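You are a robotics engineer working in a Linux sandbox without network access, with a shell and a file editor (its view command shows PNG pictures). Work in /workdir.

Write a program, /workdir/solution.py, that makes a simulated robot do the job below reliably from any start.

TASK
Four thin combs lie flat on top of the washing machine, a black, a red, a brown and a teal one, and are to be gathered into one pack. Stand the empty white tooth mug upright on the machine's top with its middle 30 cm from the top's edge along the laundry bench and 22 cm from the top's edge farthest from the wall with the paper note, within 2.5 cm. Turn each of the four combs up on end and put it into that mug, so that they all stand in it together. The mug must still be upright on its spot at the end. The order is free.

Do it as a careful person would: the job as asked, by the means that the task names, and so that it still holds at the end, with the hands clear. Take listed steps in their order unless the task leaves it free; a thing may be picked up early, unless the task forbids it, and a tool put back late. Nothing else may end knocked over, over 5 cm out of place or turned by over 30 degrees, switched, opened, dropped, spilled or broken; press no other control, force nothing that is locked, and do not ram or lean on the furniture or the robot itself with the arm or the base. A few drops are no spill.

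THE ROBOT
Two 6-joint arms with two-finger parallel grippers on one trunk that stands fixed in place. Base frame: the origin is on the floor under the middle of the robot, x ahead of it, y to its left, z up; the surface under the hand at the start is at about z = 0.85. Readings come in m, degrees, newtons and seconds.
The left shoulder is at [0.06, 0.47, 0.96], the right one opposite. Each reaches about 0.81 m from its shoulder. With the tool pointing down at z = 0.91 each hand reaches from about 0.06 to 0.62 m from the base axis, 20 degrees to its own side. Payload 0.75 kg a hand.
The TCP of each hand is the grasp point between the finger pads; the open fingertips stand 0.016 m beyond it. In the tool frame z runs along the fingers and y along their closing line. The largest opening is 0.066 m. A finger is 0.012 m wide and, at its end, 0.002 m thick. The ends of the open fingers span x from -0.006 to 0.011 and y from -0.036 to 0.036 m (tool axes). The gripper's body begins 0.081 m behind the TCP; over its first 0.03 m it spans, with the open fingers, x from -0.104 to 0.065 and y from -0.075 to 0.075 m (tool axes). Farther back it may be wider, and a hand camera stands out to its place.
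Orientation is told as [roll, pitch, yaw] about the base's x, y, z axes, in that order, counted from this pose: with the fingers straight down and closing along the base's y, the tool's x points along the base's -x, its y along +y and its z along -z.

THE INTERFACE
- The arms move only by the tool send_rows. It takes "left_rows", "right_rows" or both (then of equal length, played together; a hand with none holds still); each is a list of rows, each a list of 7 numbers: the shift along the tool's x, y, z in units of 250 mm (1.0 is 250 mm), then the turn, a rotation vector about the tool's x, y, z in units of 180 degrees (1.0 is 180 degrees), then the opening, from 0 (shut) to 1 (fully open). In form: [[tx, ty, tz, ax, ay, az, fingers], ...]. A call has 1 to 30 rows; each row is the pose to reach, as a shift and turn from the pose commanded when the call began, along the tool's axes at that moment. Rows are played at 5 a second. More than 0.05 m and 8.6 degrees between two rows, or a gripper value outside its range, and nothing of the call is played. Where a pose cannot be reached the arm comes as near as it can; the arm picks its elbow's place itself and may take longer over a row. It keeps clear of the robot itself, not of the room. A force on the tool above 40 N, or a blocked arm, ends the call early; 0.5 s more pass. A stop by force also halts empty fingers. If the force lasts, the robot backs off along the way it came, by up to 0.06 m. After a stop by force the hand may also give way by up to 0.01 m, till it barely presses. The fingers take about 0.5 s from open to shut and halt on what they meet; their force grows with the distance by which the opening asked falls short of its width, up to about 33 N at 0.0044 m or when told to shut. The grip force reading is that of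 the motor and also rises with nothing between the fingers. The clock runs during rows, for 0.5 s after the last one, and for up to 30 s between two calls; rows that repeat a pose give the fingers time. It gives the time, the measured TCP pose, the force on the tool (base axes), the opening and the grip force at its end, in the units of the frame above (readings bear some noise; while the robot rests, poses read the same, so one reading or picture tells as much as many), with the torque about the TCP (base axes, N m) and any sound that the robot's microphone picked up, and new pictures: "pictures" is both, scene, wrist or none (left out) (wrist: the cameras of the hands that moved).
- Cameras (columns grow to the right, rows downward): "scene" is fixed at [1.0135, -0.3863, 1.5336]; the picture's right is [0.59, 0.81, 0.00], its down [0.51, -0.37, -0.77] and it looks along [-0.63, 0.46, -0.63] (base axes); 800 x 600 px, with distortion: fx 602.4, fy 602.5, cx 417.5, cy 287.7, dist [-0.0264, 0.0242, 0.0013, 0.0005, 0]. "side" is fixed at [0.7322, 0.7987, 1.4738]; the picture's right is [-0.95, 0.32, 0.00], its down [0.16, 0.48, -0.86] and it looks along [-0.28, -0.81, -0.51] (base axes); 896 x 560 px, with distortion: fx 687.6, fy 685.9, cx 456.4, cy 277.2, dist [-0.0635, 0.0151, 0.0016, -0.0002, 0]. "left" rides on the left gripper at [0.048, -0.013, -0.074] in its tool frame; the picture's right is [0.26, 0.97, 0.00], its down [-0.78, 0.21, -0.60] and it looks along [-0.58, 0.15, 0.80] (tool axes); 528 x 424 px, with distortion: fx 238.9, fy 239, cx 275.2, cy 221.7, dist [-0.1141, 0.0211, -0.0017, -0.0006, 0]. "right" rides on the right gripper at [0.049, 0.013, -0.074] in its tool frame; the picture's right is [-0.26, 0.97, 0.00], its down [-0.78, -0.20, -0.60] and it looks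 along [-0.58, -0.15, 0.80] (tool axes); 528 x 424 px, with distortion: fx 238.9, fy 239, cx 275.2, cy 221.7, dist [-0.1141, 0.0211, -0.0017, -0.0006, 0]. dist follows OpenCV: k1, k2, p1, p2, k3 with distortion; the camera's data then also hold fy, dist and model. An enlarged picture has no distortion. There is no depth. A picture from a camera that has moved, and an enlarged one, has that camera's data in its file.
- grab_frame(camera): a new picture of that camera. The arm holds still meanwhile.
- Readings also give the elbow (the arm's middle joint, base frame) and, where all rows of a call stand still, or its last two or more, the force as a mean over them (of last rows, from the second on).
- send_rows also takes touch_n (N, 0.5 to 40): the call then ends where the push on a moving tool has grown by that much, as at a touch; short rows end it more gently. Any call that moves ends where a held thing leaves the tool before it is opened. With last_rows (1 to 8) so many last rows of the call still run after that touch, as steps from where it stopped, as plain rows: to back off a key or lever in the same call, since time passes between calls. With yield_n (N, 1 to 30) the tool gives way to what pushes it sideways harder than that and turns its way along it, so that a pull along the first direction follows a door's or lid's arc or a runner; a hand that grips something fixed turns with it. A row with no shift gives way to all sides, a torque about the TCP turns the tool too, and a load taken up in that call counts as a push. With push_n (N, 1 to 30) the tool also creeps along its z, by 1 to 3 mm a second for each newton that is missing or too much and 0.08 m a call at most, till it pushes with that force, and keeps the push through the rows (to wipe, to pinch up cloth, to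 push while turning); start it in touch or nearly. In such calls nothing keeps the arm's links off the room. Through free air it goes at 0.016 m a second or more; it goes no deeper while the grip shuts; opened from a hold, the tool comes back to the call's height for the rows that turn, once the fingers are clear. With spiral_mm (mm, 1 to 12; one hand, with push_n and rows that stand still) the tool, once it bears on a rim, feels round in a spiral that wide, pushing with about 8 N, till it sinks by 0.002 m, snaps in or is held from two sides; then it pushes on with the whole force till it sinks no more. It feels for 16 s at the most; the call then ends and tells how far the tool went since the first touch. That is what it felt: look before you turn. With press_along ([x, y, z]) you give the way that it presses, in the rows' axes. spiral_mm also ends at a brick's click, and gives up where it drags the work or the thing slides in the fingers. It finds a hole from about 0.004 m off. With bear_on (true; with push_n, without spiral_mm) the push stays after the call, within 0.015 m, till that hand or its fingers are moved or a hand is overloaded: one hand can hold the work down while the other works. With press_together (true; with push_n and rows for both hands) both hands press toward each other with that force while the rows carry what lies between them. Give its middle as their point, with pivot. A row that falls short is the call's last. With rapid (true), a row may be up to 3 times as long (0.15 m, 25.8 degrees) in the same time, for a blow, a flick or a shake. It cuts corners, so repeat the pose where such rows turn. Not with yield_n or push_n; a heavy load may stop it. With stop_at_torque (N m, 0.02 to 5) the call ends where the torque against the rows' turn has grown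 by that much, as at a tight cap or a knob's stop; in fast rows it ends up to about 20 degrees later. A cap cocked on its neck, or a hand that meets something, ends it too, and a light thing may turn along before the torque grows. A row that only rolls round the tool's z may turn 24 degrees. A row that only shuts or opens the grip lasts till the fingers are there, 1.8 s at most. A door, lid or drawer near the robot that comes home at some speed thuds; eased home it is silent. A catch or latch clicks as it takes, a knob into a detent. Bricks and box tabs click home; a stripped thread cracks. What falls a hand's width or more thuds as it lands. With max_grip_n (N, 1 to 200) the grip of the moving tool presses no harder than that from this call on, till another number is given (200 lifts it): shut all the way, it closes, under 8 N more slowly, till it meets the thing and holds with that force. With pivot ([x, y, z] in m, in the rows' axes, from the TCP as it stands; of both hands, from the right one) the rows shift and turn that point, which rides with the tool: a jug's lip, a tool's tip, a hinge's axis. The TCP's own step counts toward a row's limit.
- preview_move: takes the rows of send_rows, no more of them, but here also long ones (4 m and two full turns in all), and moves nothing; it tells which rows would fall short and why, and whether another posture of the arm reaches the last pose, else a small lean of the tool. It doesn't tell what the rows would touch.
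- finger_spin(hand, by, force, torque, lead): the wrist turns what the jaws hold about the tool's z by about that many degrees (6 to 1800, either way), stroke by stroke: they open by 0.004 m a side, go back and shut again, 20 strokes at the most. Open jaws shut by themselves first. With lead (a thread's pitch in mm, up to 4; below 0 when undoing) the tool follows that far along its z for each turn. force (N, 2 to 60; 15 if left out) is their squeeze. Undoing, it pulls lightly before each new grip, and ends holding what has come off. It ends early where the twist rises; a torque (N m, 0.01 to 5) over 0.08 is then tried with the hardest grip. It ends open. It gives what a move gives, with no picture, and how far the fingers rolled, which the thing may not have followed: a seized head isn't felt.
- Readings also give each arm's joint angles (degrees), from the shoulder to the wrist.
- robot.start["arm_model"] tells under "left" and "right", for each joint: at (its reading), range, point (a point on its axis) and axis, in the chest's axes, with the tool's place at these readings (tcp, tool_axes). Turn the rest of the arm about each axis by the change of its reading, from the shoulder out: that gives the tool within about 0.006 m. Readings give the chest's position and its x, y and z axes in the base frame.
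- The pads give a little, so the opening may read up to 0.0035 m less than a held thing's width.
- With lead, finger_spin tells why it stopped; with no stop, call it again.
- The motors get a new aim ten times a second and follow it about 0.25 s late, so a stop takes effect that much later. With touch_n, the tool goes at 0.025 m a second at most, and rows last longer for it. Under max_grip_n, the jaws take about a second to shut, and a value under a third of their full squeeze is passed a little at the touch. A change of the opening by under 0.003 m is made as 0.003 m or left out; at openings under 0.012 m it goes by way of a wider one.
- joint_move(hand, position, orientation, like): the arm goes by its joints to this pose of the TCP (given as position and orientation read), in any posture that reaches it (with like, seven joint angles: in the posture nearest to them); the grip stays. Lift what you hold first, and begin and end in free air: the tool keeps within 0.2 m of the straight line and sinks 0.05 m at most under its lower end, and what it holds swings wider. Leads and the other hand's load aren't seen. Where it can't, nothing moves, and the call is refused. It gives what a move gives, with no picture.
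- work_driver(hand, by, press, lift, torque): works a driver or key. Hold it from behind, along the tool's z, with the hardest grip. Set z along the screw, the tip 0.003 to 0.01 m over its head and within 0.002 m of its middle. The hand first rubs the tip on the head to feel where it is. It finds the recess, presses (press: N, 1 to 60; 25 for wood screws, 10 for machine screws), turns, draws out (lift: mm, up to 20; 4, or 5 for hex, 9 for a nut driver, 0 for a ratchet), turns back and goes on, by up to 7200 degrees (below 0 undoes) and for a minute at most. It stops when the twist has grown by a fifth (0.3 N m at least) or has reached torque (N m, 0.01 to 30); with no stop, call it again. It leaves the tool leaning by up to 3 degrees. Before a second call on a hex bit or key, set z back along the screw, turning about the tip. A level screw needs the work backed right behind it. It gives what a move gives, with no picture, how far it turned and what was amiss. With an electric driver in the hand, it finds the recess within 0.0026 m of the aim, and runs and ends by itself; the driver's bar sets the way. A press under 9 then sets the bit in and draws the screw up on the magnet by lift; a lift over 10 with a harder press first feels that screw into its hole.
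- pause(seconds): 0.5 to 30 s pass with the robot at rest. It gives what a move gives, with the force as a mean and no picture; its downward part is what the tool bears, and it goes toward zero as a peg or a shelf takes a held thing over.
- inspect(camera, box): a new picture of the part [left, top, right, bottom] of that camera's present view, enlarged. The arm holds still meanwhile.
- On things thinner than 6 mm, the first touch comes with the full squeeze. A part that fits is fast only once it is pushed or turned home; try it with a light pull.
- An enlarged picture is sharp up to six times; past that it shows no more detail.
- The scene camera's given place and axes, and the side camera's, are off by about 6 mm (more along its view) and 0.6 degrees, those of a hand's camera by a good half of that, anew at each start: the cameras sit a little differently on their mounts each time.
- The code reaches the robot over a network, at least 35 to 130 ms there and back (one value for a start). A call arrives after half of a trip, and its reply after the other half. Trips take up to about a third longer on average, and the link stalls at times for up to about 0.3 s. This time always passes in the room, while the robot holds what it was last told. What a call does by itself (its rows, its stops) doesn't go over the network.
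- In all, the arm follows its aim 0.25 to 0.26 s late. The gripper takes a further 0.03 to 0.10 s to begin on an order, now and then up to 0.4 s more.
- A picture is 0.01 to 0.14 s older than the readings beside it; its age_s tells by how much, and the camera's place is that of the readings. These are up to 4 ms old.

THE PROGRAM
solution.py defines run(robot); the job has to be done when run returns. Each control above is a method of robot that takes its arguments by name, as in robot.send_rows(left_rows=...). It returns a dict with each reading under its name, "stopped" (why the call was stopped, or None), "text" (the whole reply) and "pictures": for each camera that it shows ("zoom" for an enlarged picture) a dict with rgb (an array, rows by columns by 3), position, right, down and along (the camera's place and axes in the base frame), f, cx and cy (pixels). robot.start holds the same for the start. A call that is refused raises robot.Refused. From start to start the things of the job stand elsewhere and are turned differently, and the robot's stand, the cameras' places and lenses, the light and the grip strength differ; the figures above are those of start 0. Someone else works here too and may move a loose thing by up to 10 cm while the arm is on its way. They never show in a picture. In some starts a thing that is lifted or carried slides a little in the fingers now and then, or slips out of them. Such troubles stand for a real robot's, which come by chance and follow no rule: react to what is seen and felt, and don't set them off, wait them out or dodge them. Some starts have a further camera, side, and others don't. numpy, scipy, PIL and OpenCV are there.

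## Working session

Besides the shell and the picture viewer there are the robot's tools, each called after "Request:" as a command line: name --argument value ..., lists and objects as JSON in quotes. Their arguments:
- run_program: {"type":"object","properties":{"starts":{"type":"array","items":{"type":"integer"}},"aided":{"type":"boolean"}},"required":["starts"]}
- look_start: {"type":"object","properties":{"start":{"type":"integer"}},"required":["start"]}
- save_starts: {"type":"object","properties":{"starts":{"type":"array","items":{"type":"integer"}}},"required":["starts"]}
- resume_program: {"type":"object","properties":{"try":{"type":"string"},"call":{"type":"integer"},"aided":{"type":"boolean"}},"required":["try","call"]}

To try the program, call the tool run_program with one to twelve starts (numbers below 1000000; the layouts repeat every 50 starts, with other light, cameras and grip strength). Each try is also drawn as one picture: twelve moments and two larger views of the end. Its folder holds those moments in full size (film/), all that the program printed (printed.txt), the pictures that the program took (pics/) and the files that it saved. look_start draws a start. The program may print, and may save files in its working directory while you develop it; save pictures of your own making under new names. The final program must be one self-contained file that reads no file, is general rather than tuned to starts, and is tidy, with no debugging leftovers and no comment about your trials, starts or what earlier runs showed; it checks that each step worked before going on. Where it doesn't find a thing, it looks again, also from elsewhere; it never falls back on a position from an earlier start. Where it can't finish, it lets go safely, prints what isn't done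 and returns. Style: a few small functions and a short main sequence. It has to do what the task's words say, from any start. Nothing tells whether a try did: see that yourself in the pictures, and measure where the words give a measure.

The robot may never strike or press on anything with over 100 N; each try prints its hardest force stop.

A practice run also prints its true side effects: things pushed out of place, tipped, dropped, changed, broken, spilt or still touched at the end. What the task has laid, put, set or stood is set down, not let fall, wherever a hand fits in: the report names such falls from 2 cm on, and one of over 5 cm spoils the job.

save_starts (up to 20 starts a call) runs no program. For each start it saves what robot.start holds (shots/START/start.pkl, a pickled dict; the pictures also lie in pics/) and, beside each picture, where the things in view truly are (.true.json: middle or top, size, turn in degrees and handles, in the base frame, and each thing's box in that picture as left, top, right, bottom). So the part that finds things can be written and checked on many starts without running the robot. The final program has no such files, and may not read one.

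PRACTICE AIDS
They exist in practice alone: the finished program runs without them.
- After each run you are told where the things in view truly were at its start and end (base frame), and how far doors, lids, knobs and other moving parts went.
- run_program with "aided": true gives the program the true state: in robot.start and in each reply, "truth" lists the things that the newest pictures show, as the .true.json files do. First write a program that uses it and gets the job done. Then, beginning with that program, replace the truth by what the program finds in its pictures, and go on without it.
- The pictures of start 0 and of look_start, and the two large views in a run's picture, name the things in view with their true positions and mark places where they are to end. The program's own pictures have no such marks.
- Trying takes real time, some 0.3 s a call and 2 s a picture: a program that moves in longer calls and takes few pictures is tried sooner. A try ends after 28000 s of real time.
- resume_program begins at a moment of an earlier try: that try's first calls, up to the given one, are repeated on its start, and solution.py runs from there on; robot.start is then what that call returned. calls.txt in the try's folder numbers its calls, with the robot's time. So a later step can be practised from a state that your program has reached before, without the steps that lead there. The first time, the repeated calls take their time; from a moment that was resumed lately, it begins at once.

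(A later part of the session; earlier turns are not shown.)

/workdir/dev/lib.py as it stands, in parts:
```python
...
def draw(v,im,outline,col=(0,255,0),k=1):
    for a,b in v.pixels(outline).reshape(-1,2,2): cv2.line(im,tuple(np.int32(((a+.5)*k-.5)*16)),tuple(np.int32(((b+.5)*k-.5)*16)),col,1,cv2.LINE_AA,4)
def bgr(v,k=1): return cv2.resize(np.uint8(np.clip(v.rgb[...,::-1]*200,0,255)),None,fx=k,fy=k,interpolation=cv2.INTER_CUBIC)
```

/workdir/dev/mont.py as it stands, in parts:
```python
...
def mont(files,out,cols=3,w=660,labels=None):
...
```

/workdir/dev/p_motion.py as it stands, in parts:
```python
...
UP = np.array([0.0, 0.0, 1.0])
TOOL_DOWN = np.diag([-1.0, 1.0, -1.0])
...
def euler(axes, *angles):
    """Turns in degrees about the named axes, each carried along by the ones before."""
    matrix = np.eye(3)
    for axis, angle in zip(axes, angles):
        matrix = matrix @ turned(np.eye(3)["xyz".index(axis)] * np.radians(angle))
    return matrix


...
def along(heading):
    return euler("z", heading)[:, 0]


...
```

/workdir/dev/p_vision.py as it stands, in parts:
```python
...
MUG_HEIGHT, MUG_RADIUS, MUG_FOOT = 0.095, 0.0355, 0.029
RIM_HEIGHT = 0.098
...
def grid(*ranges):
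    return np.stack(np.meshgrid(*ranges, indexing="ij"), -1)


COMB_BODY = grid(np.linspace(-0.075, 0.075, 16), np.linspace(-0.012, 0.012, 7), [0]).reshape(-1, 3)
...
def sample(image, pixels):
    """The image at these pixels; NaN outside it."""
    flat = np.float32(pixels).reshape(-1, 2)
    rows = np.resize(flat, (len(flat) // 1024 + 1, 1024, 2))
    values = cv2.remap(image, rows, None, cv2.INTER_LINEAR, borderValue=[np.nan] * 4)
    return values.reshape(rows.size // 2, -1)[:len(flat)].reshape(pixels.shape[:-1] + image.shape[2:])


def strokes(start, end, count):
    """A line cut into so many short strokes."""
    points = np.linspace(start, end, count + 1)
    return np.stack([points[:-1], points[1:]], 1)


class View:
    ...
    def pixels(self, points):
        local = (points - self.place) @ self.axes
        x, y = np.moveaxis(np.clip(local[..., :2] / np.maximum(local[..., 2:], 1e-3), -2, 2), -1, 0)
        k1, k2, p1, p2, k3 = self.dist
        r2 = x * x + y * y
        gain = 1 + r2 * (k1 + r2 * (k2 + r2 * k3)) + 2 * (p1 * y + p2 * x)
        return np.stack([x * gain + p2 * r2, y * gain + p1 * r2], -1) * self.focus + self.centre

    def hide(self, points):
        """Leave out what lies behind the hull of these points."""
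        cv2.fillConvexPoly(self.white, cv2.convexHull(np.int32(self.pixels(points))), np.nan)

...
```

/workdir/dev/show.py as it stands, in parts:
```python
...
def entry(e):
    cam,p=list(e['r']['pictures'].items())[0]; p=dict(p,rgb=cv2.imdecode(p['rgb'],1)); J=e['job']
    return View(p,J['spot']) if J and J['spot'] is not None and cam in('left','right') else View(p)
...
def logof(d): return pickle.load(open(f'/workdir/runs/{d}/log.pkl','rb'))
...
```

```bash
cd /workdir/dev && cat brief.py && grep -n "STOPPED" -B22 -A8 ../runs/016_start24/printed.txt | cut -c1-260
```

```text
import sys,re,glob
for d in sys.argv[1:]:
    print('==',d)
    out=''
    for l in open(d+'/printed.txt'):
        l=l.rstrip()
        if not l.strip() or l.startswith(('  . ','   true')): continue
        if l.startswith('SURVEY'):
            m=re.match(r'SURVEY (t\d+) spot \[.*?\] mug (\[.*?\]|None) \[(.*?)\] ',l); cs=re.findall(r"'(\w+) ([\d.]+)",m[3]); out+=f"\n{m[1]} mug{m[2]} "+' '.join(c[:3]+v[1:] for c,v in cs)
        elif l.startswith('PINCH'): w=l.split(); out+=f' | {w[1]} {w[2][0]} h{w[4]} t{w[6]} m{w[8]} {w[9][0]}'
        elif l.startswith('  fit'): out+=' f'+re.search(r'share ([\d.]+)',l)[1]
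        elif l.startswith('  rim'): m=re.search(r'match ([-\d.]+) shift \[(.*?)\]',l); out+=f' rim{m[1]}({",".join("%.0f"%float(x) for x in m[2].split()[:2])})'
        elif l.startswith('  touch'): out+=' z'+l.split()[3]
        elif l.startswith('  bare'): out+=' '+l[2:l.index(']')+1]
        elif l.startswith('  take'): out+=' w%.1f'%(1000*float(l.split()[1]))
        else: out+='\n   !! '+l[:260]
    print(out.strip())
66-  . settle<stand_comb r t146 [ 0.556 -0.001  1.109] e [-1.   0.5 -0.4] [0.1 0.2 0.5] F [-18.7, -20.5, -8.4] w 0.0327 sl 22
67-  rim sight_mug<stand_comb match 0.60 shift [-3.   2.5  0. ] pic 18
68-  . stand_comb r t148 [0.555 0.001 1.097] e [-0.3 -0.5 -2.1] [ 0.2  0.3 -0.2] F [2.2, 2.0, 6.9] w 0.0327 sl 22
69-  . stand_comb r t150 [0.561 0.005 1.049] e [-0.6  0.2 -2.8] [-0.1  0.2  0.2] F [1.6, 4.7, 7.5] w 0.0327 sl 24
70-  . stand_comb r t151 [0.569 0.01  1.004] e [-0.2  1.4 -0.3] [ 0.2 -0.1  0.3] F [-19.1, -22.3, -5.3] w 0.0327 sl 24
71-  . stand_comb r t154 [ 0.523 -0.014  1.045] e [-1.9 -1.1  1. ] [ 0.1  0.1 -0.3] F [16.8, 18.6, 2.3] w 0.0457 sl 29
72-  rim sight_mug<note_foremost<stand_comb match 0.65 shift [  4.  -10.5   0. ] pic 20
73-  . park<park r t156 [ 0.523 -0.015  1.078] e [-0.2 -1.3  3.4] [-0.2  0.  -0.1] F [-1.9, -2.9, -8.9] w 0.0457 sl 27
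74-  . park<park r t157 [ 0.523 -0.016  1.071] e [ 0.1 -0.4  1.1] [ 0.  -0.1 -0.2] F [17.2, 19.7, 6.5] w 0.0457 sl 28
75-  . swing<park<park r t164 [ 0.17  -0.249  1.119] e [-0.4  0.8 -1.4] [-0.  -0.4  0.2] F [5.1, 10.4, 6.2] w 0.0657 sl 35
76-SURVEY t164 spot [ 0.572 -0.003] mug [4. 6.] ['black 0.82 0.516,0.273 12', 'red 0.96 0.491,0.172 177'] ['brown', 'teal'] pic 22
77-PINCH black left heading 12 tilt 30 merit 19 relay
78-  . swing<pinch<relay l t171 [0.415 0.252 1.067] e [ 0.1  0.4 -2.7] [ 0.   0.3 -0.4] F [-11.2, 8.1, -6.3] w 0.052 sl 52
79-  . pinch<relay l t174 [0.414 0.252 0.946] e [-1.3  1.  -0.6] [0.1 0.1 0.3] F [1.8, -1.7, 7.6] w 0.052 sl 39
80-  fit pinch<relay share 0.90 shift [ 20.  -13.4   0.5] rot [ 0.1 -2.7 -3.3] pic 23
81-  . pinch<relay l t176 [0.451 0.243 0.898] e [-1.4 -3.2  0.4] [-0.1  0.4 -0. ] F [-11.5, 8.5, 1.6] w 0.052 sl 31
82-  fit pinch<relay share 1.00 shift [ 0.4 -1.2  5.3] rot [-0.   0.3 -0.6] pic 24
83-  . pinch<relay l t177 [0.473 0.249 0.886] e [ 0.2  0.4 -1.4] [ 0.1  0.1 -0.4] F [-13.2, 8.9, 2.2] w 0.052 sl 29
84-  . touch_down<pinch<relay l t178 [0.473 0.25  0.878] e [ 0.5  1.  -1.1] [-0.1  0.2 -0.1] F [2.9, -2.5, 7.1] w 0.052 sl 28
85-  touch pinch<relay at +6.4 side [0.9 0.1] z [12.9, 10.1, 7.7, 6.7, 6.5, 6.4] Fz [10.1, 13.0, 7.5]
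86-  take 0.0329 33.0
87-  . pinch<relay l t185 [0.474 0.252 0.904] e [-0.4  0.2 -2.5] [0.2 0.1 0.3] F [-0.7, 0.8, -10.7] w 0.034 sl 32
88:  STOPPED time_s: 185.7 | left_position: [0.4733, 0.2515, 0.9045] | left_orientation: [0.2, -32.2, 8.2] | left_ft_force: [-4.9, 3.3, -2.1] | left_ft_torque: [-0.18, -0.22, -0.19] | left_gripper_width: 0.0 | left_finger_force: 24.1 | left_joint angles: [37.3
89-Looking again, as the left arm did not get there: stopped in row 1 (left hand): the held thing left the tool; the commanded pose is now the measured one.
90-  . park<park l t187 [0.474 0.252 0.935] e [0.9 0.1 0.3] [ 0.3 -0.6 -0.4] F [0.4, 0.3, -10.2] w 0.0 sl 36
91-  . park<park l t190 [0.474 0.253 1.071] e [-0.4  1.3  1.4] [ 0.1 -0.3 -0. ] F [0.5, -1.2, -9.2] w 0.0 sl 57
92-  . swing<park<park l t193 [0.168 0.25  1.119] e [-1.7  0.2 -0.7] [ 0.6 -0.4 -0.4] F [5.8, -10.1, 8.1] w 0.0658 sl 35
93-SURVEY t193 spot [ 0.572 -0.003] mug [4. 6.] ['black 0.79 0.511,0.274 12', 'red 0.96 0.491,0.172 177'] ['brown', 'teal'] pic 26
94-PINCH red left heading 357 tilt 30 merit 19 relay
95-  . swing<pinch<relay l t200 [0.386 0.177 1.071] e [-1.9  0.5  0.5] [ 0.5 -0.9 -0.1] F [-9.5, 11.9, -5.9] w 0.0517 sl 54
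96-  . pinch<relay l t203 [0.391 0.179 0.947] e [2.2 2.2 0.3] [ 0.1 -0.5  0.4] F [0.7, -2.7, 6.8] w 0.0517 sl 40
--
103-  take 0.0329 33.3
104-  . pinch<relay l t215 [0.448 0.167 0.908] e [1.  2.2 1.5] [ 0.2 -0.5  0.1] F [0.0, 0.4, -11.1] w 0.0329 sl 31
105-  . relay l t216 [0.434 0.177 0.907] e [1.  2.2 0.2] [ 0.2 -0.   0.3] F [11.7, -12.2, -2.7] w 0.0329 sl 30
106-  . relay l t220 [0.435 0.174 0.91 ] e [ 2.3 -0.8  3.7] [-0.4 -0.5 -0.2] F [-16.4, 6.2, -1.4] w 0.0327 sl 44
107-  . relay l t222 [0.433 0.058 0.906] e [0.6 3.  1.5] [-0.4 -0.2  0.3] F [-15.3, 13.2, -1.2] w 0.0327 sl 43
108-  . touch_down<relay l t223 [0.434 0.055 0.885] e [ 1.7 -0.2  1.8] [-0.6 -0.   0.3] F [2.9, -2.2, 5.1] w 0.0327 sl 41
109-  touch relay at -5.9 side [ 3.  -3.2] z [8.6, 7.1, 5.0, 2.8, -0.8, -2.8, -3.2, -4.3, -5.7, -5.8, -5.9, -5.9] Fz [11.3, 14.0, 10.7]
110-  . park<park l t236 [0.433 0.05  0.894] e [ 0.8 -0.9  0.5] [-0.1  0.  -0.2] F [-0.5, 1.2, -10.1] w 0.0517 sl 41
111-  . park<park l t239 [0.433 0.049 1.071] e [-0.2 -1.3  1.1] [-0.1 -0.2  0.1] F [-18.4, 15.2, -10.4] w 0.0517 sl 30
112-  . swing<park<park l t242 [0.169 0.25  1.118] e [-1.  -0.1 -2.3] [ 0.4 -0.8 -0.2] F [5.8, -10.3, 6.8] w 0.0658 sl 35
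113-SURVEY t242 spot [ 0.572 -0.002] mug [4. 5.] ['black 0.79 0.511,0.275 12', 'red 0.96 0.432,0.006 87'] ['brown', 'teal'] pic 30
114-PINCH red right heading 87 tilt 30 merit 31 direct
115-  . swing<pinch<stand_comb r t247 [ 0.426 -0.095  1.064] e [-0.6  1.8 -6.4] [-0.4  0.7  0.2] F [-16.6, -11.9, -6.9] w 0.0517 sl 40
116-  . pinch<stand_comb r t250 [ 0.426 -0.093  0.942] e [-0.2  3.8 -4.8] [-0.4  0.6  0.3] F [3.8, 2.3, 6.6] w 0.0517 sl 47
117-  fit pinch<stand_comb share 1.00 shift [17.1  3.3  9.1] rot [ 3.5 -4.3 -4.2] pic 31
118-  . pinch<stand_comb r t251 [ 0.445 -0.074  0.903] e [-0.5  3.6 -1.1] [-0.2 -0.   0.7] F [-14.1, -10.0, 1.4] w 0.0517 sl 41
119-  fit pinch<stand_comb share 0.97 shift [-1.4  3.9  8. ] rot [-0.5  0.1 -0.4] pic 32
120-  . pinch<stand_comb r t253 [ 0.447 -0.053  0.894] e [ 0.2  0.8 -1.7] [0.1 0.1 0.1] F [-15.2, -12.1, 1.4] w 0.0517 sl 40
121-  . touch_down<pinch<stand_comb r t254 [ 0.448 -0.053  0.887] e [ 1.   1.1 -1. ] [ 0.1 -0.2 -0. ] F [3.7, 2.1, 6.5] w 0.0517 sl 39
122-  touch pinch<stand_comb at +3.9 side [1.2 1.9] z [13.0, 10.0, 7.5, 5.9, 4.2, 4.2, 3.9, 3.9] Fz [9.7, 14.2, 11.3]
123-  take 0.0329 33.2
124-  . pinch<stand_comb r t262 [ 0.445 -0.051  0.906] e [-0.8  0.  -6.5] [-0.4  0.8 -0.3] F [-2.0, -1.2, -10.2] w 0.034 sl 42
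125:  STOPPED time_s: 262.6 | left_position: [0.1676, 0.2525, 1.1157] | left_orientation: [0.9, -14.7, -60.3] | left_ft_force: [-0.7, -1.4, 1.2] | left_ft_torque: [0.02, -0.07, 0.05] | left_gripper_width: 0.0658 | left_finger_force: 0.0 | left_joint angles: [6
126-Looking again, as the right arm did not get there: stopped in row 1 (right hand): the held thing left the tool; the commanded pose is now the measured one.
127-  . park<park r t264 [ 0.445 -0.049  0.941] e [0.1 1.1 4.6] [0.3 0.2 0.1] F [-1.8, -1.2, -9.0] w 0.0 sl 46
128-  . park<park r t266 [ 0.443 -0.05   1.073] e [-1.4 -1.2  2.7] [ 0.3 -0.1 -0. ] F [-18.2, -14.4, -10.0] w 0.0 sl 27
129-  . swing<park<park r t270 [ 0.17  -0.248  1.119] e [ 0.1  1.6 -0.5] [ 0.2 -0.5 -0.2] F [5.5, 9.3, 7.1] w 0.066 sl 35
130-SURVEY t270 spot [ 0.572 -0.003] mug [4. 6.] ['black 0.79 0.511,0.274 12', 'red 0.97 0.434,0.000 87'] ['brown', 'teal'] pic 34
131-PINCH red right heading 87 tilt 30 merit 21 direct
132-  . swing<pinch<stand_comb r t275 [ 0.428 -0.103  1.071] e [-0.8 -0.9  1.1] [ 0.3 -0.3  0. ] F [-14.8, -11.2, -7.2] w 0.052 sl 41
133-  . pinch<stand_comb r t278 [ 0.429 -0.103  0.951] e [ 0.9 -1.2  4.4] [ 0.2 -0.2 -0.1] F [2.8, 1.7, 6.9] w 0.052 sl 47
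134-  fit pinch<stand_comb share 1.00 shift [19.2  6.3 10.2] rot [ 3.3 -4.5 -4.7] pic 35
135-  . pinch<stand_comb r t279 [ 0.451 -0.08   0.909] e [2.4 1.  4.1] [ 0.1 -0.   0.1] F [-15.1, -9.9, 1.1] w 0.052 sl 41
136-  fit pinch<stand_comb share 0.94 shift [-2.4  1.2  8.1] rot [ 1.7 -0.2 -0.4] pic 36
137-  . pinch<stand_comb r t281 [ 0.452 -0.064  0.897] e [ 1.4 -2.7  2. ] [ 0.4  0.  -0.1] F [-15.2, -11.6, 1.0] w 0.052 sl 42
138-  . touch_down<pinch<stand_comb r t282 [ 0.453 -0.062  0.887] e [ 2.5 -1.1  0.2] [ 0.  -0.2 -0. ] F [2.9, 0.3, 5.3] w 0.052 sl 41
139-  touch pinch<stand_comb at +5.2 side [ 2.8 -0.6] z [14.2, 11.7, 9.9, 7.8, 5.5, 5.4, 5.2, 5.2] Fz [10.4, 11.2, 8.5]
140-  take 0.0329 32.5
141-  . pinch<stand_comb r t290 [ 0.455 -0.061  0.915] e [0.4 0.5 1.7] [ 0.3 -0.3  0. ] F [-1.2, -0.2, -9.6] w 0.0329 sl 44
142-  . turn_up<stand_comb r t292 [ 0.453 -0.064  1.072] e [-2.  -2.5  1.6] [ 0.3  0.  -0.2] F [-19.2, -13.5, -8.5] w 0.0327 sl 28
143-  . swing<turn_up<stand_comb r t296 [ 0.467 -0.056  1.111] e [ 2.1 -1.1  0.3] [-0.  -0.4 -0.3] F [12.7, 17.2, 3.2] w 0.0327 sl 26
144-  . swing<turn_up<stand_comb r t304 [ 0.464 -0.059  1.112] e [-0.7 -4.3  1.1] [-0.3 -0.  -1. ] F [12.2, 14.7, 1.5] w 0.0327 sl 26
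145-  fit turn_up<stand_comb share 0.86 shift [10.3  7.8 -1.7] rot [0.1 7.  0.2] pic 37
146-  . settle<stand_comb r t306 [ 0.554 -0.002  1.114] e [ 0.5 -2.1 -1.3] [-0.5  0.2  0. ] F [-21.1, -23.7, -12.8] w 0.0327 sl 3
147-  rim sight_mug<stand_comb match 0.58 shift [-1.5  4.   0. ] pic 38
148-  . stand_comb r t308 [0.557 0.004 1.109] e [ 2.8 -1.   3.9] [ 0.1 -0.7  0.1] F [-18.5, -21.4, -8.9] w 0.0327 sl 2
149-  . stand_comb r t310 [0.561 0.007 1.058] e [-0.3 -1.1  0.2] [ 0.2  0.  -0.2] F [2.8, 2.3, 6.4] w 0.0327 sl 6
150-  . stand_comb r t311 [0.569 0.014 1.009] e [ 0.1  2.2 -0.5] [ 0.1 -0.4 -0.1] F [-22.9, -24.5, -7.1] w 0.0327 sl 6
151:  STOPPED time_s: 313.9 | left_position: [0.1676, 0.2528, 1.1155] | left_orientation: [0.8, -14.7, -60.2] | left_ft_force: [0.3, 0.2, -0.3] | left_ft_torque: [0.04, -0.02, 0.03] | left_gripper_width: 0.0658 | left_finger_force: 0.1 | left_joint angles: [65
152-Looking again, as the right arm did not get there: stopped in row 3 (right hand): the force on the tool passed its limit at 40 N (the readings are from after the stop); the commanded pose is now the measured one.
153-  . park<park r t315 [0.566 0.013 1.039] e [ 0.7  0.6 -8.5] [-0.6  0.8  0.1] F [-17.5, -19.0, -6.8] w 0.0457 sl -5
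154-  . park<park r t317 [ 0.541 -0.015  1.072] e [2.4 1.1 1.9] [ 0.2 -0.7 -0.1] F [23.1, 25.4, 9.5] w 0.0457 sl 17
155-  . swing<park<park r t324 [ 0.17  -0.249  1.12 ] e [ 0.3  1.4 -0.1] [-0.4 -0.   0.2] F [5.7, 9.8, 7.2] w 0.0657 sl 35
156-  . swing<hand_view<survey l t328 [0.371 0.154 1.135] e [-0.5 -2.7 -5.3] [ 0.8  0.1 -0.5] F [-14.0, 14.7, -14.7] w 0.0658 sl 23
157-  . swing<park<hand_view l t331 [0.171 0.249 1.117] e [ 0.5 -1.2 -3.5] [ 0.5 -0.4 -0.2] F [5.7, -8.8, 9.3] w 0.0658 sl 35
158-  . swing<hand_view<survey r t333 [ 0.372 -0.163  1.136] e [ 0.5  0.3 -4.3] [-0.5  0.5  0.3] F [-13.4, -15.0, -15.2] w 0.0657 sl 22
159-  . swing<park<hand_view r t336 [ 0.173 -0.25   1.12 ] e [ 3.5  0.1 -0.4] [ 0.  -0.1 -0.1] F [4.7, 8.5, 9.0] w 0.0657 sl 35
```

```bash
cd /workdir/dev && grep -h "Looking again" ../runs/01[3-6]_start*/printed.txt | sort | uniq -c | sort -rn; echo; grep -h "rim sight_mug<stand_comb" ../runs/016_start*/printed.txt | cut -c1-120 | sort -k4 | head -50
```

```text
      6 Looking again, as the black comb is not where it was seen.
      3 Looking again, as the left fingers shut to 0 mm.
      3 Looking again, as the left arm did not get there: stopped in row 1 (left hand): the held thing left the tool; the commanded pose is now the measured one.
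      2 Looking again, as the right arm did not get there: stopped in row 4 (right hand): the held thing left the tool; the commanded pose is now the measured one.
      2 Looking again, as the red comb is not where it was seen.
      2 Looking again, as the mug is not where it was seen.
      2 Looking again, as the brown comb is not where it was seen.
      1 Looking again, as the right arm did not get there: stopped in row 5 (right hand): the held thing left the tool; the commanded pose is now the measured one.
      1 Looking again, as the right arm did not get there: stopped in row 3 (right hand): the force on the tool passed its limit at 40 N (the readings are from after the stop); the commanded pose is now the measured one.
      1 Looking again, as the right arm did not get there: stopped in row 1 (right hand): the held thing left the tool; the commanded pose is now the measured one.
      1 Looking again, as the left arm did not get there: stopped in row 4 (left hand): the held thing left the tool; the commanded pose is now the measured one.

  rim sight_mug<stand_comb match 0.32 shift [ 4. -4.  0.] pic 38
  rim sight_mug<stand_comb match 0.37 shift [3.  9.5 0. ] pic 42
  rim sight_mug<stand_comb match 0.40 shift [-4.5  1.5  0. ] pic 34
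  rim sight_mug<stand_comb match 0.42 shift [ 1.5 -3.5  0. ] pic 18
  rim sight_mug<stand_comb match 0.43 shift [-0.5 -3.5  0. ] pic 34
  rim sight_mug<stand_comb match 0.45 shift [0.  0.5 0. ] pic 46
  rim sight_mug<stand_comb match 0.46 shift [-0.5  2.   0. ] pic 10
  rim sight_mug<stand_comb match 0.46 shift [-1.  -3.5  0. ] pic 42
  rim sight_mug<stand_comb match 0.47 shift [-1.5  1.5  0. ] pic 34
  rim sight_mug<stand_comb match 0.47 shift [0. 1. 0.] pic 52
  rim sight_mug<stand_comb match 0.48 shift [0.5 2.  0. ] pic 18
  rim sight_mug<stand_comb match 0.49 shift [-1.5 -1.   0. ] pic 30
  rim sight_mug<stand_comb match 0.52 shift [-1.  1.  0.] pic 54
  rim sight_mug<stand_comb match 0.52 shift [1.5 0.5 0. ] pic 42
  rim sight_mug<stand_comb match 0.53 shift [-0.5 -2.   0. ] pic 18
  rim sight_mug<stand_comb match 0.54 shift [ 2.5 -3.5  0. ] pic 30
  rim sight_mug<stand_comb match 0.57 shift [ 0.  -0.5  0. ] pic 46
  rim sight_mug<stand_comb match 0.57 shift [-0.5  0.   0. ] pic 10
  rim sight_mug<stand_comb match 0.57 shift [1. 0. 0.] pic 14
  rim sight_mug<stand_comb match 0.57 shift [1.5 0.  0. ] pic 10
  rim sight_mug<stand_comb match 0.57 shift [5. 1. 0.] pic 38
  rim sight_mug<stand_comb match 0.58 shift [-1.5  4.   0. ] pic 38
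  rim sight_mug<stand_comb match 0.58 shift [-2.  4.  0.] pic 10
  rim sight_mug<stand_comb match 0.60 shift [-3.   2.5  0. ] pic 18
  rim sight_mug<stand_comb match 0.64 shift [ 0.  -2.5  0. ] pic 18
  rim sight_mug<stand_comb match 0.65 shift [1. 0. 0.] pic 18
  rim sight_mug<stand_comb match 0.66 shift [-0.5  0.   0. ] pic 30
  rim sight_mug<stand_comb match 0.67 shift [ 0.5 -0.5  0. ] pic 10
  rim sight_mug<stand_comb match 0.69 shift [-1.5  0.   0. ] pic 26
  rim sight_mug<stand_comb match 0.71 shift [ 0.5 -0.5  0. ] pic 26
  rim sight_mug<stand_comb match 0.72 shift [ 0.5 -1.5  0. ] pic 50
  rim sight_mug<stand_comb match 0.73 shift [-0.5  0.5  0. ] pic 46
  rim sight_mug<stand_comb match 0.73 shift [0.  0.5 0. ] pic 30
  rim sight_mug<stand_comb match 0.76 shift [-0.5  1.   0. ] pic 18
  rim sight_mug<stand_comb match 0.76 shift [-0.5  2.5  0. ] pic 34
  rim sight_mug<stand_comb match 0.76 shift [0.5 1.  0. ] pic 10
  rim sight_mug<stand_comb match 0.78 shift [-1.5  1.   0. ] pic 10
  rim sight_mug<stand_comb match 0.80 shift [ 1.5 -1.   0. ] pic 18
  rim sight_mug<stand_comb match 0.80 shift [-1.   0.5  0. ] pic 18
  rim sight_mug<stand_comb match 0.83 shift [0.  0.5 0. ] pic 10
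```

```bash
cd /workdir/dev && cat show.py | head -50; grep -h "  touch" ../runs/016_start*/printed.txt | sed -E 's/ side.*Fz/ Fz/' | awk '{print $2,$4,$7}' | sort -k3 -n | awk '{printf "%s %s %s | ", substr($1,1,9),$2,$3; if(NR%6==0) print ""}'
```

```text
from lib import *
def entry(e):
    cam,p=list(e['r']['pictures'].items())[0]; p=dict(p,rgb=cv2.imdecode(p['rgb'],1)); J=e['job']
    return View(p,J['spot']) if J and J['spot'] is not None and cam in('left','right') else View(p)
def overlay(e,k=1):
    v=entry(e); im=bgr(v,k)
    if 'fit' in e:
        m,a,pv,sp,out=e['fit']; draw(v,im,comb_outline(v,m,a)[::2],(255,0,255),k); draw(v,im,comb_outline(v,*out[:2])[::2],(0,255,0),k)
    if 'rim' in e:
        a=np.radians(strokes(0,360,48))[::2]; draw(v,im,e['rim'][2][0]+np.stack([np.cos(a)*MUG_RADIUS,np.sin(a)*MUG_RADIUS,a*0+RIM_HEIGHT],-1),(0,255,0),k)
    return im
def logof(d): return pickle.load(open(f'/workdir/runs/{d}/log.pkl','rb'))
if __name__=='__main__':
    ims=[];labs=[]
    for a in sys.argv[1:]:
        d,idx=a.split(':'); L=logof(d)
        for i in idx.split(','): ims.append(overlay(L[int(i)],2)); labs.append(f'{d} {i} {L[int(i)]["tag"][:20]}')
    mont(ims,'/workdir/view/a.png',min(len(ims),3),600 if len(ims)>2 else 800,labs)
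pinch<sta +19.2 -1.2, | pinch<sta +2.2 4.1, | pinch<sta -0.4 7.4, | relay -3.7 7.4, | move_mug -0.1 8.4, | relay +2.8 8.7, | 
relay -5.6 8.8, | pinch<sta +2.2 8.9, | pinch<sta +5.3 9.5, | pinch<sta +3.1 9.6, | move_mug +0.3 9.7, | move_mug +5.2 9.7, | 
move_mug +0.8 9.9, | pinch<sta +0.3 9.9, | pinch<sta +2.9 10.0, | pinch<rel +2.8 10.1, | pinch<rel +5.6 10.2, | pinch<sta -1.3 10.3, | 
relay +9.5 10.3, | pinch<sta +1.2 10.4, | relay -4.0 10.4, | relay +1.0 10.5, | pinch<sta +2.0 10.8, | pinch<sta -1.7 10.8, | 
relay +7.8 10.8, | move_mug +5.5 11.0, | pinch<sta +3.0 11.1, | pinch<sta +5.2 11.2, | move_mug +2.8 11.8, | pinch<sta +2.0 11.9, | 
pinch<rel +7.3 12.0, | relay +4.3 12.0, | relay +9.2 12.0, | move_mug +1.1 12.1, | move_mug +2.9 12.1, | pinch<sta -0.3 12.1, | 
pinch<rel +2.7 12.2, | pinch<sta +4.8 12.3, | move_mug +7.5 12.4, | pinch<rel +6.5 12.4, | pinch<sta +2.6 12.5, | pinch<sta +6.8 12.5, | 
relay +10.9 12.5, | relay -7.3 12.6, | pinch<sta +0.8 12.7, | relay +9.2 12.8, | pinch<sta +1.5 12.9, | relay -1.7 12.9, | 
pinch<rel +2.6 13.0, | pinch<rel +6.4 13.0, | pinch<sta +1.2 13.0, | pinch<sta -0.4 13.2, | pinch<rel +5.9 13.3, | relay +2.1 13.4, | 
pinch<sta +1.0 13.5, | pinch<sta -0.7 13.7, | pinch<sta +1.4 13.8, | pinch<sta +1.8 13.9, | pinch<rel +2.0 14.0, | pinch<rel +7.5 14.0, | 
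relay -5.9 14.0, | pinch<sta +2.5 14.1, | move_mug +3.9 14.2, | pinch<sta +3.9 14.2, | pinch<sta +4.6 14.3, | pinch<rel +2.9 14.5, | 
pinch<rel +4.1 14.6, | pinch<sta +2.0 14.6, | pinch<sta -0.3 14.6, | pinch<sta +0.7 14.7, | pinch<sta +0.6 14.8, | pinch<sta +1.3 14.9, | 
pinch<rel +3.7 15.0, | pinch<sta +1.5 15.5, | pinch<sta -1.9 15.7, | pinch<sta -0.6 15.8, | move_mug +2.4 15.9, | pinch<sta +0.7 16.9, | 
pinch<rel +5.8 17.1, | pinch<sta +3.1 17.1, | pinch<rel +2.8 17.3, | pinch<rel +1.3 17.7, | pinch<sta -0.9 17.7, | pinch<rel +6.6 18.4, | 
pinch<sta +4.6 18.7, | pinch<rel +6.7 19.3, | pinch<sta +2.4 20.1, | pinch<sta +7.3 20.1, | pinch<sta +1.5 20.5, | 
```

```bash
cd /workdir/dev && cat t_rim4.py; cat verdict.py | head -60; ls ../runs/016_start22
```

```text
from show import *
import glob
cv2.setNumThreads(1)
ring=np.array([along(h) for h in range(0,360,6)])
def maps(view,middle,reach,gates):
    steps=np.arange(-reach,reach+1e-6,0.002); shifts=grid(steps,steps,np.linspace(-0.012,0.012,7)).reshape(-1,3)
    inner,rim,outer=(sample(view.white,view.pixels(middle+shifts[:,None]+RIM_HEIGHT*UP+r*ring)) for r in MUG_RADIUS+np.array([-0.0033,0,0.0033]))
    base=np.tanh((rim-inner)/0.15)+0.5*np.tanh((rim-outer)/0.15)
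    return shifts,[np.nan_to_num(base*np.clip((rim-a)/(b-a),0,1)).mean(1)-200*shifts[:,2]**2 for a,b in gates]
gates=[(0.6,0.8),(0.5,0.7),(0.45,0.6),(0.35,0.5)]
R=[]
for d in sorted(glob.glob('/workdir/runs/01[1345]*')):
    d=d.split('/')[-1]; L=logof(d); n=0
    for i,e in enumerate(L):
        if 'rim' in e and e['rim'][1]>0.02:
            n+=1
            if d[:3]=='014' and n%3: continue
            v=entry(e); m,reach,out=e['rim']; sh,ms=maps(v,m,0.044,gates)
            near=gap(m+sh,out[0])<0.004; far=gap(m+sh,out[0])>0.009
            row=[(x[near].max(),x[far].max()) for x in ms]
            if out[1]<0.45: print(d,i,'%.2f'%out[1],[('%.2f'%x.max(),np.round(1000*sh[x.argmax()]).astype(int).tolist()) for x in ms])
            else: R.append(row)
R=np.array(R); print(len(R))
for k,g in enumerate(gates): print(g,'true min/5%',R[:,k,0].min().round(2),np.percentile(R[:,k,0],5).round(2),'false max/95%',R[:,k,1].max().round(2),np.percentile(R[:,k,1],95).round(2),'margin min',(R[:,k,0]-R[:,k,1]).min().round(2))
import sys,re,glob,os
print(os.listdir(sys.argv[1]))
calls.txt
film
film.png
log.pkl
moves.pkl
pics
printed.txt
solution.py
```

```bash
cd /workdir/dev && python show.py 016_start22:42,43,44 016_start22:38 016_start24:38,39 && grep -n "at +19.2" -B6 -A3 ../runs/016_start22/printed.txt | cut -c1-220
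```

```text
83-  . pinch<stand_comb l t183 [ 0.338 -0.059  0.947] e [ 0.3 -2.4  4.3] [-0.  -1.3 -0.1] F [-8.2, 21.9, -2.7] w 0.052 sl 23
84-  fit pinch<stand_comb share 1.00 shift [  1.7 -13.9   4. ] rot [-1.1 -1.2  0.2] pic 23
85-  . pinch<stand_comb l t184 [ 0.366 -0.071  0.908] e [ 0.6 -2.2  6.1] [ 0.1 -1.1 -0.2] F [-9.2, 23.8, 0.1] w 0.052 sl 19
86-  fit pinch<stand_comb share 0.98 shift [ 0.5 -1.8  2.3] rot [-0.2 -0.  -0.1] pic 24
87-  . pinch<stand_comb l t186 [ 0.391 -0.072  0.898] e [ 2.  -1.9  5.5] [ 0.2 -1.4  0.1] F [-10.1, 25.0, -0.7] w 0.052 sl 15
88-  . touch_down<pinch<stand_comb l t187 [ 0.392 -0.073  0.895] e [ 3.  -3.3 10.3] [-0.4 -1.5 -0.2] F [9.7, -27.0, -1.1] w 0.052 sl 16
89:  touch pinch<stand_comb at +19.2 side [ 2.7 -2.9] z [24.3, 20.6, 19.8, 19.9, 19.2] Fz [-0.2, -1.2, -0.7]
90-Looking again, as the left fingers shut to 0 mm.
91-  . park<park l t193 [ 0.395 -0.071  0.922] e [3.2 1.6 1.9] [ 0.7 -1.   0.6] F [0.7, -1.6, -7.8] w 0.0 sl 11
92-  . park<park l t196 [ 0.374 -0.013  1.071] e [1.  1.2 1.4] [ 0.4 -0.7  0.4] F [1.1, -2.1, -7.4] w 0.0 sl 16
```

View /workdir/view/a.png

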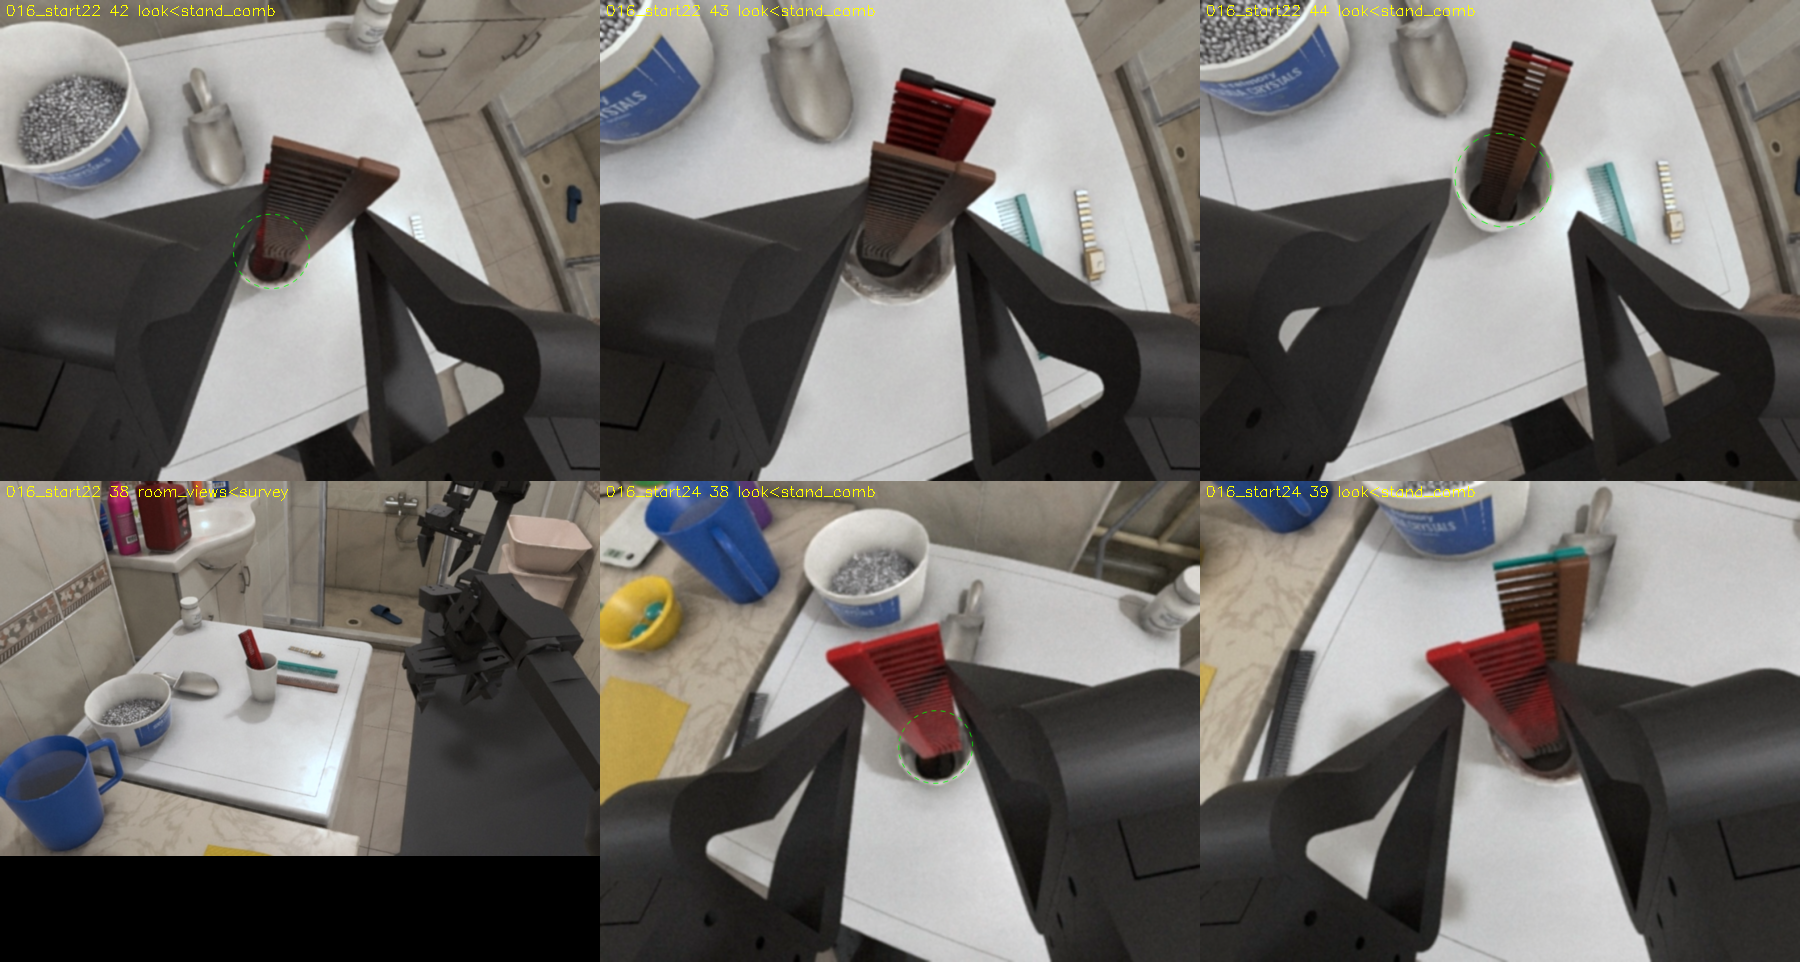

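```bash
cd /workdir/dev && cat > t_rim5.py <<'E'
from show import *
import glob
cv2.setNumThreads(1)
ring=np.array([along(h) for h in range(0,360,6)])
def fr(view,middle,reach,k):
    steps=np.arange(-reach,reach+1e-6,0.001); shifts=grid(steps,steps,np.linspace(-0.012,0.012,7)).reshape(-1,3)
    inner,rim,outer=(sample(view.white,view.pixels(middle+shifts[:,None]+RIM_HEIGHT*UP+r*ring)) for r in MUG_RADIUS+np.array([-0.0033,0,0.0033]))
    ridge=(np.tanh((rim-inner)/0.15)+0.5*np.tanh((rim-outer)/0.15))*np.clip(5*rim-3,0,1)
    m=np.nan_to_num(ridge).mean(1)-200*shifts[:,2]**2
    out=[]
    for kk in k:
        i=np.argmax(m-kk*(shifts[:,:2]**2).sum(1)/reach**2); out.append('%.2f(%d,%d,%d)'%(m[i],*np.round(1000*shifts[i])))
    return out
for d in sorted(glob.glob('/workdir/runs/01[356]*')):
    d=d.split('/')[-1]; L=logof(d)
    for i,e in enumerate(L):
        if 'rim' in e and e['rim'][1]<0.02 and 'stand_comb' in e['tag']:
            v=entry(e); m,reach,out=e['rim']; f=L[i-1].get('fit')
            r=e['r']; h=list(r['pictures'])[0]; rp=L[i-1]['r']
            pose=lambda r:(np.array(r[h+'_position']),euler("zyx",*r[h+"_orientation"][::-1])@TOOL_DOWN)
            (p0,R0),(p,R)=pose(rp),pose(r); held=((f[4][0]-p0)@R0,R0.T@f[4][1])
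            v.hide(p+(held[0]+COMB_BODY*[1.15,1.6,1]@held[1].T)@R.T)
            o=fr(v,m,0.014,(0,0.1,0.2,0.4))
            if len(set(o))>1 and (float(o[0][:4])<0.5 or o[0]!=o[1]): print(d,i,*o)
E
python t_rim5.py
```

```text
013_start18 17 0.56(-6,4,4) 0.55(-5,2,-8) 0.55(-5,2,-8) 0.55(-5,2,-8)
013_start20 24 0.48(4,2,0) 0.48(4,2,0) 0.48(3,2,0) 0.48(3,2,0)
015_start13 14 0.48(-4,-2,-8) 0.48(-4,-2,-8) 0.48(-4,-2,-8) 0.46(-3,-1,0)
015_start16 8 0.52(-1,-1,-4) 0.52(0,-1,-4) 0.52(0,-1,-4) 0.52(0,-1,-4)
016_start21 18 0.47(1,2,-4) 0.47(1,2,-4) 0.47(0,2,-4) 0.47(0,2,-4)
016_start22 42 0.36(3,10,-4) 0.35(3,9,0) 0.35(3,9,0) 0.33(3,8,-8)
016_start23 42 0.52(2,1,-4) 0.52(1,0,0) 0.52(1,0,0) 0.52(1,0,0)
016_start25 18 0.63(0,-3,-8) 0.63(0,-2,-12) 0.63(0,-2,-12) 0.63(0,-2,-12)
016_start25 34 0.42(-1,-4,-8) 0.42(-1,-4,-8) 0.41(-1,-3,-12) 0.41(0,-3,-12)
016_start30 18 0.41(2,-4,-4) 0.41(2,-4,-4) 0.41(2,-4,-4) 0.40(2,-3,-4)
```

```bash
cd /workdir/dev && cat > t_rim6.py <<'E'
from show import *
ims=[];labs=[]
for d,i in (('016_start22',42),('016_start30',18),('016_start25',34)):
    e=logof(d)[i]; v=entry(e); k=8
    im=bgr(v,k); raw=im.copy(); a=np.radians(strokes(0,360,48))[::2]; c=np.stack([np.cos(a)*MUG_RADIUS,np.sin(a)*MUG_RADIUS,a*0+RIM_HEIGHT],-1)
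    draw(v,im,e['rim'][0]+c,(255,0,255),k); draw(v,im,e['rim'][2][0]+c,(0,255,0),k)
    u=(v.pixels(e['rim'][0]+RIM_HEIGHT*UP)*k).astype(int); s=440
    ims+=[im[u[1]-s:u[1]+s,u[0]-s:u[0]+s]]; labs+=[f'{d} {i}']
mont(ims,'/workdir/view/a.png',3,600,labs)
E
python t_rim6.py; grep -n "pic 42" -B12 -A10 ../runs/016_start22/printed.txt | cut -c1-200
```

```text
139-  . pinch<stand_comb l t293 [ 0.368 -0.07   0.897] e [ 2.3 -1.  -5.2] [ 0.6 -0.2  0.1] F [-9.5, 24.4, -0.1] w 0.0518 sl 20
140-  fit pinch<stand_comb share 1.00 shift [ 0.4 -1.5  2.5] rot [-0.3  0.  -0.1] pic 40
141-  . pinch<stand_comb l t294 [ 0.39  -0.071  0.889] e [ 0.6 -1.9 -3.7] [ 0.5  0.1 -0.2] F [-9.9, 24.0, 1.0] w 0.0518 sl 16
142-  . touch_down<pinch<stand_comb l t295 [ 0.391 -0.072  0.884] e [ 2.3 -2.6 -0.2] [ 0.  -0.6 -0.3] F [9.9, -28.0, -0.2] w 0.0518 sl 16
143-  touch pinch<stand_comb at +2.2 side [ 2.2 -2.1] z [13.8, 11.4, 9.4, 6.1, 6.2, 3.8, 4.1, 2.3, 2.1, 2.1, 2.2] Fz [3.5, 4.1, 0.8]
144-  take 0.0328 33.3
145-  . pinch<stand_comb l t305 [ 0.392 -0.072  0.905] e [-0.1  0.4 -2.4] [0.5 0.2 0.1] F [-11.6, 28.4, -0.2] w 0.0328 sl 11
146-  . turn_up<stand_comb l t307 [ 0.37  -0.015  1.062] e [-0.1  0.9 -7.9] [0.9 0.3 0.2] F [1.4, -1.4, -6.2] w 0.0328 sl 13
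147-  . swing<turn_up<stand_comb l t310 [0.423 0.07  1.111] e [-1.5 -2.7 -1.3] [ 0.1 -0.4 -0.1] F [8.5, -15.3, 3.8] w 0.0328 sl 30
148-  . swing<turn_up<stand_comb l t317 [0.424 0.074 1.113] e [-1.1  1.1  0.4] [0.1 0.  0.4] F [4.8, -4.0, -3.2] w 0.0328 sl 30
149-  fit turn_up<stand_comb share 0.89 shift [ 8.7 -3.3  0.6] rot [ 0.4  6.9 -0. ] pic 41
150-  . settle<stand_comb l t320 [0.51  0.008 1.114] e [-1.9 -0.6  0.1] [ 0.3  0.1 -0.1] F [-15.9, 19.8, -10.7] w 0.0328 sl 16
151:  rim sight_mug<stand_comb match 0.37 shift [3.  9.5 0. ] pic 42
152-  . stand_comb l t321 [0.516 0.014 1.104] e [-0.6 -2.8 -0. ] [-0.2 -0.1 -0.6] F [17.6, -21.2, 7.7] w 0.0328 sl 16
153-  . stand_comb l t323 [0.523 0.013 1.059] e [ 0.4 -0.   2.8] [-0.8 -0.4  0.4] F [-1.6, 0.7, 3.8] w 0.0328 sl 16
154-  . stand_comb l t325 [0.531 0.009 1.011] e [1.2 0.5 2.6] [-0.1 -0.2 -0.2] F [-12.7, 11.9, -2.1] w 0.0328 sl 16
155-  . stand_comb l t329 [0.488 0.035 1.052] e [ 0.7 -0.2  1.2] [ 0.1 -0.1  0.1] F [15.3, -17.9, 3.4] w 0.0456 sl 19
156-  rim sight_mug<note_foremost<stand_comb match 0.78 shift [0.5 1.5 0. ] pic 44
157-  . swing<park<park l t336 [0.166 0.247 1.119] e [-3.7 -2.6 -1.2] [-0.1 -0.  -0.3] F [5.8, -9.3, 6.5] w 0.0656 sl 35
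158-SURVEY t336 spot [0.527 0.007] mug [9. 9.] ['teal 0.98 0.465,-0.115 0'] ['black', 'brown', 'red'] pic 46
159-PINCH teal right heading 0 tilt 30 merit 9 relay
160-  . swing<pinch<relay r t344 [ 0.362 -0.115  1.071] e [ 0.2 -0.3  1.4] [ 0.  -0.5  0.3] F [-8.7, -14.3, -7.2] w 0.052 sl 47
161-  . pinch<relay r t347 [ 0.364 -0.114  0.947] e [1.7 1.2 0.3] [-0.2 -0.5 -0. ] F [2.8, 3.8, 5.9] w 0.052 sl 48
```

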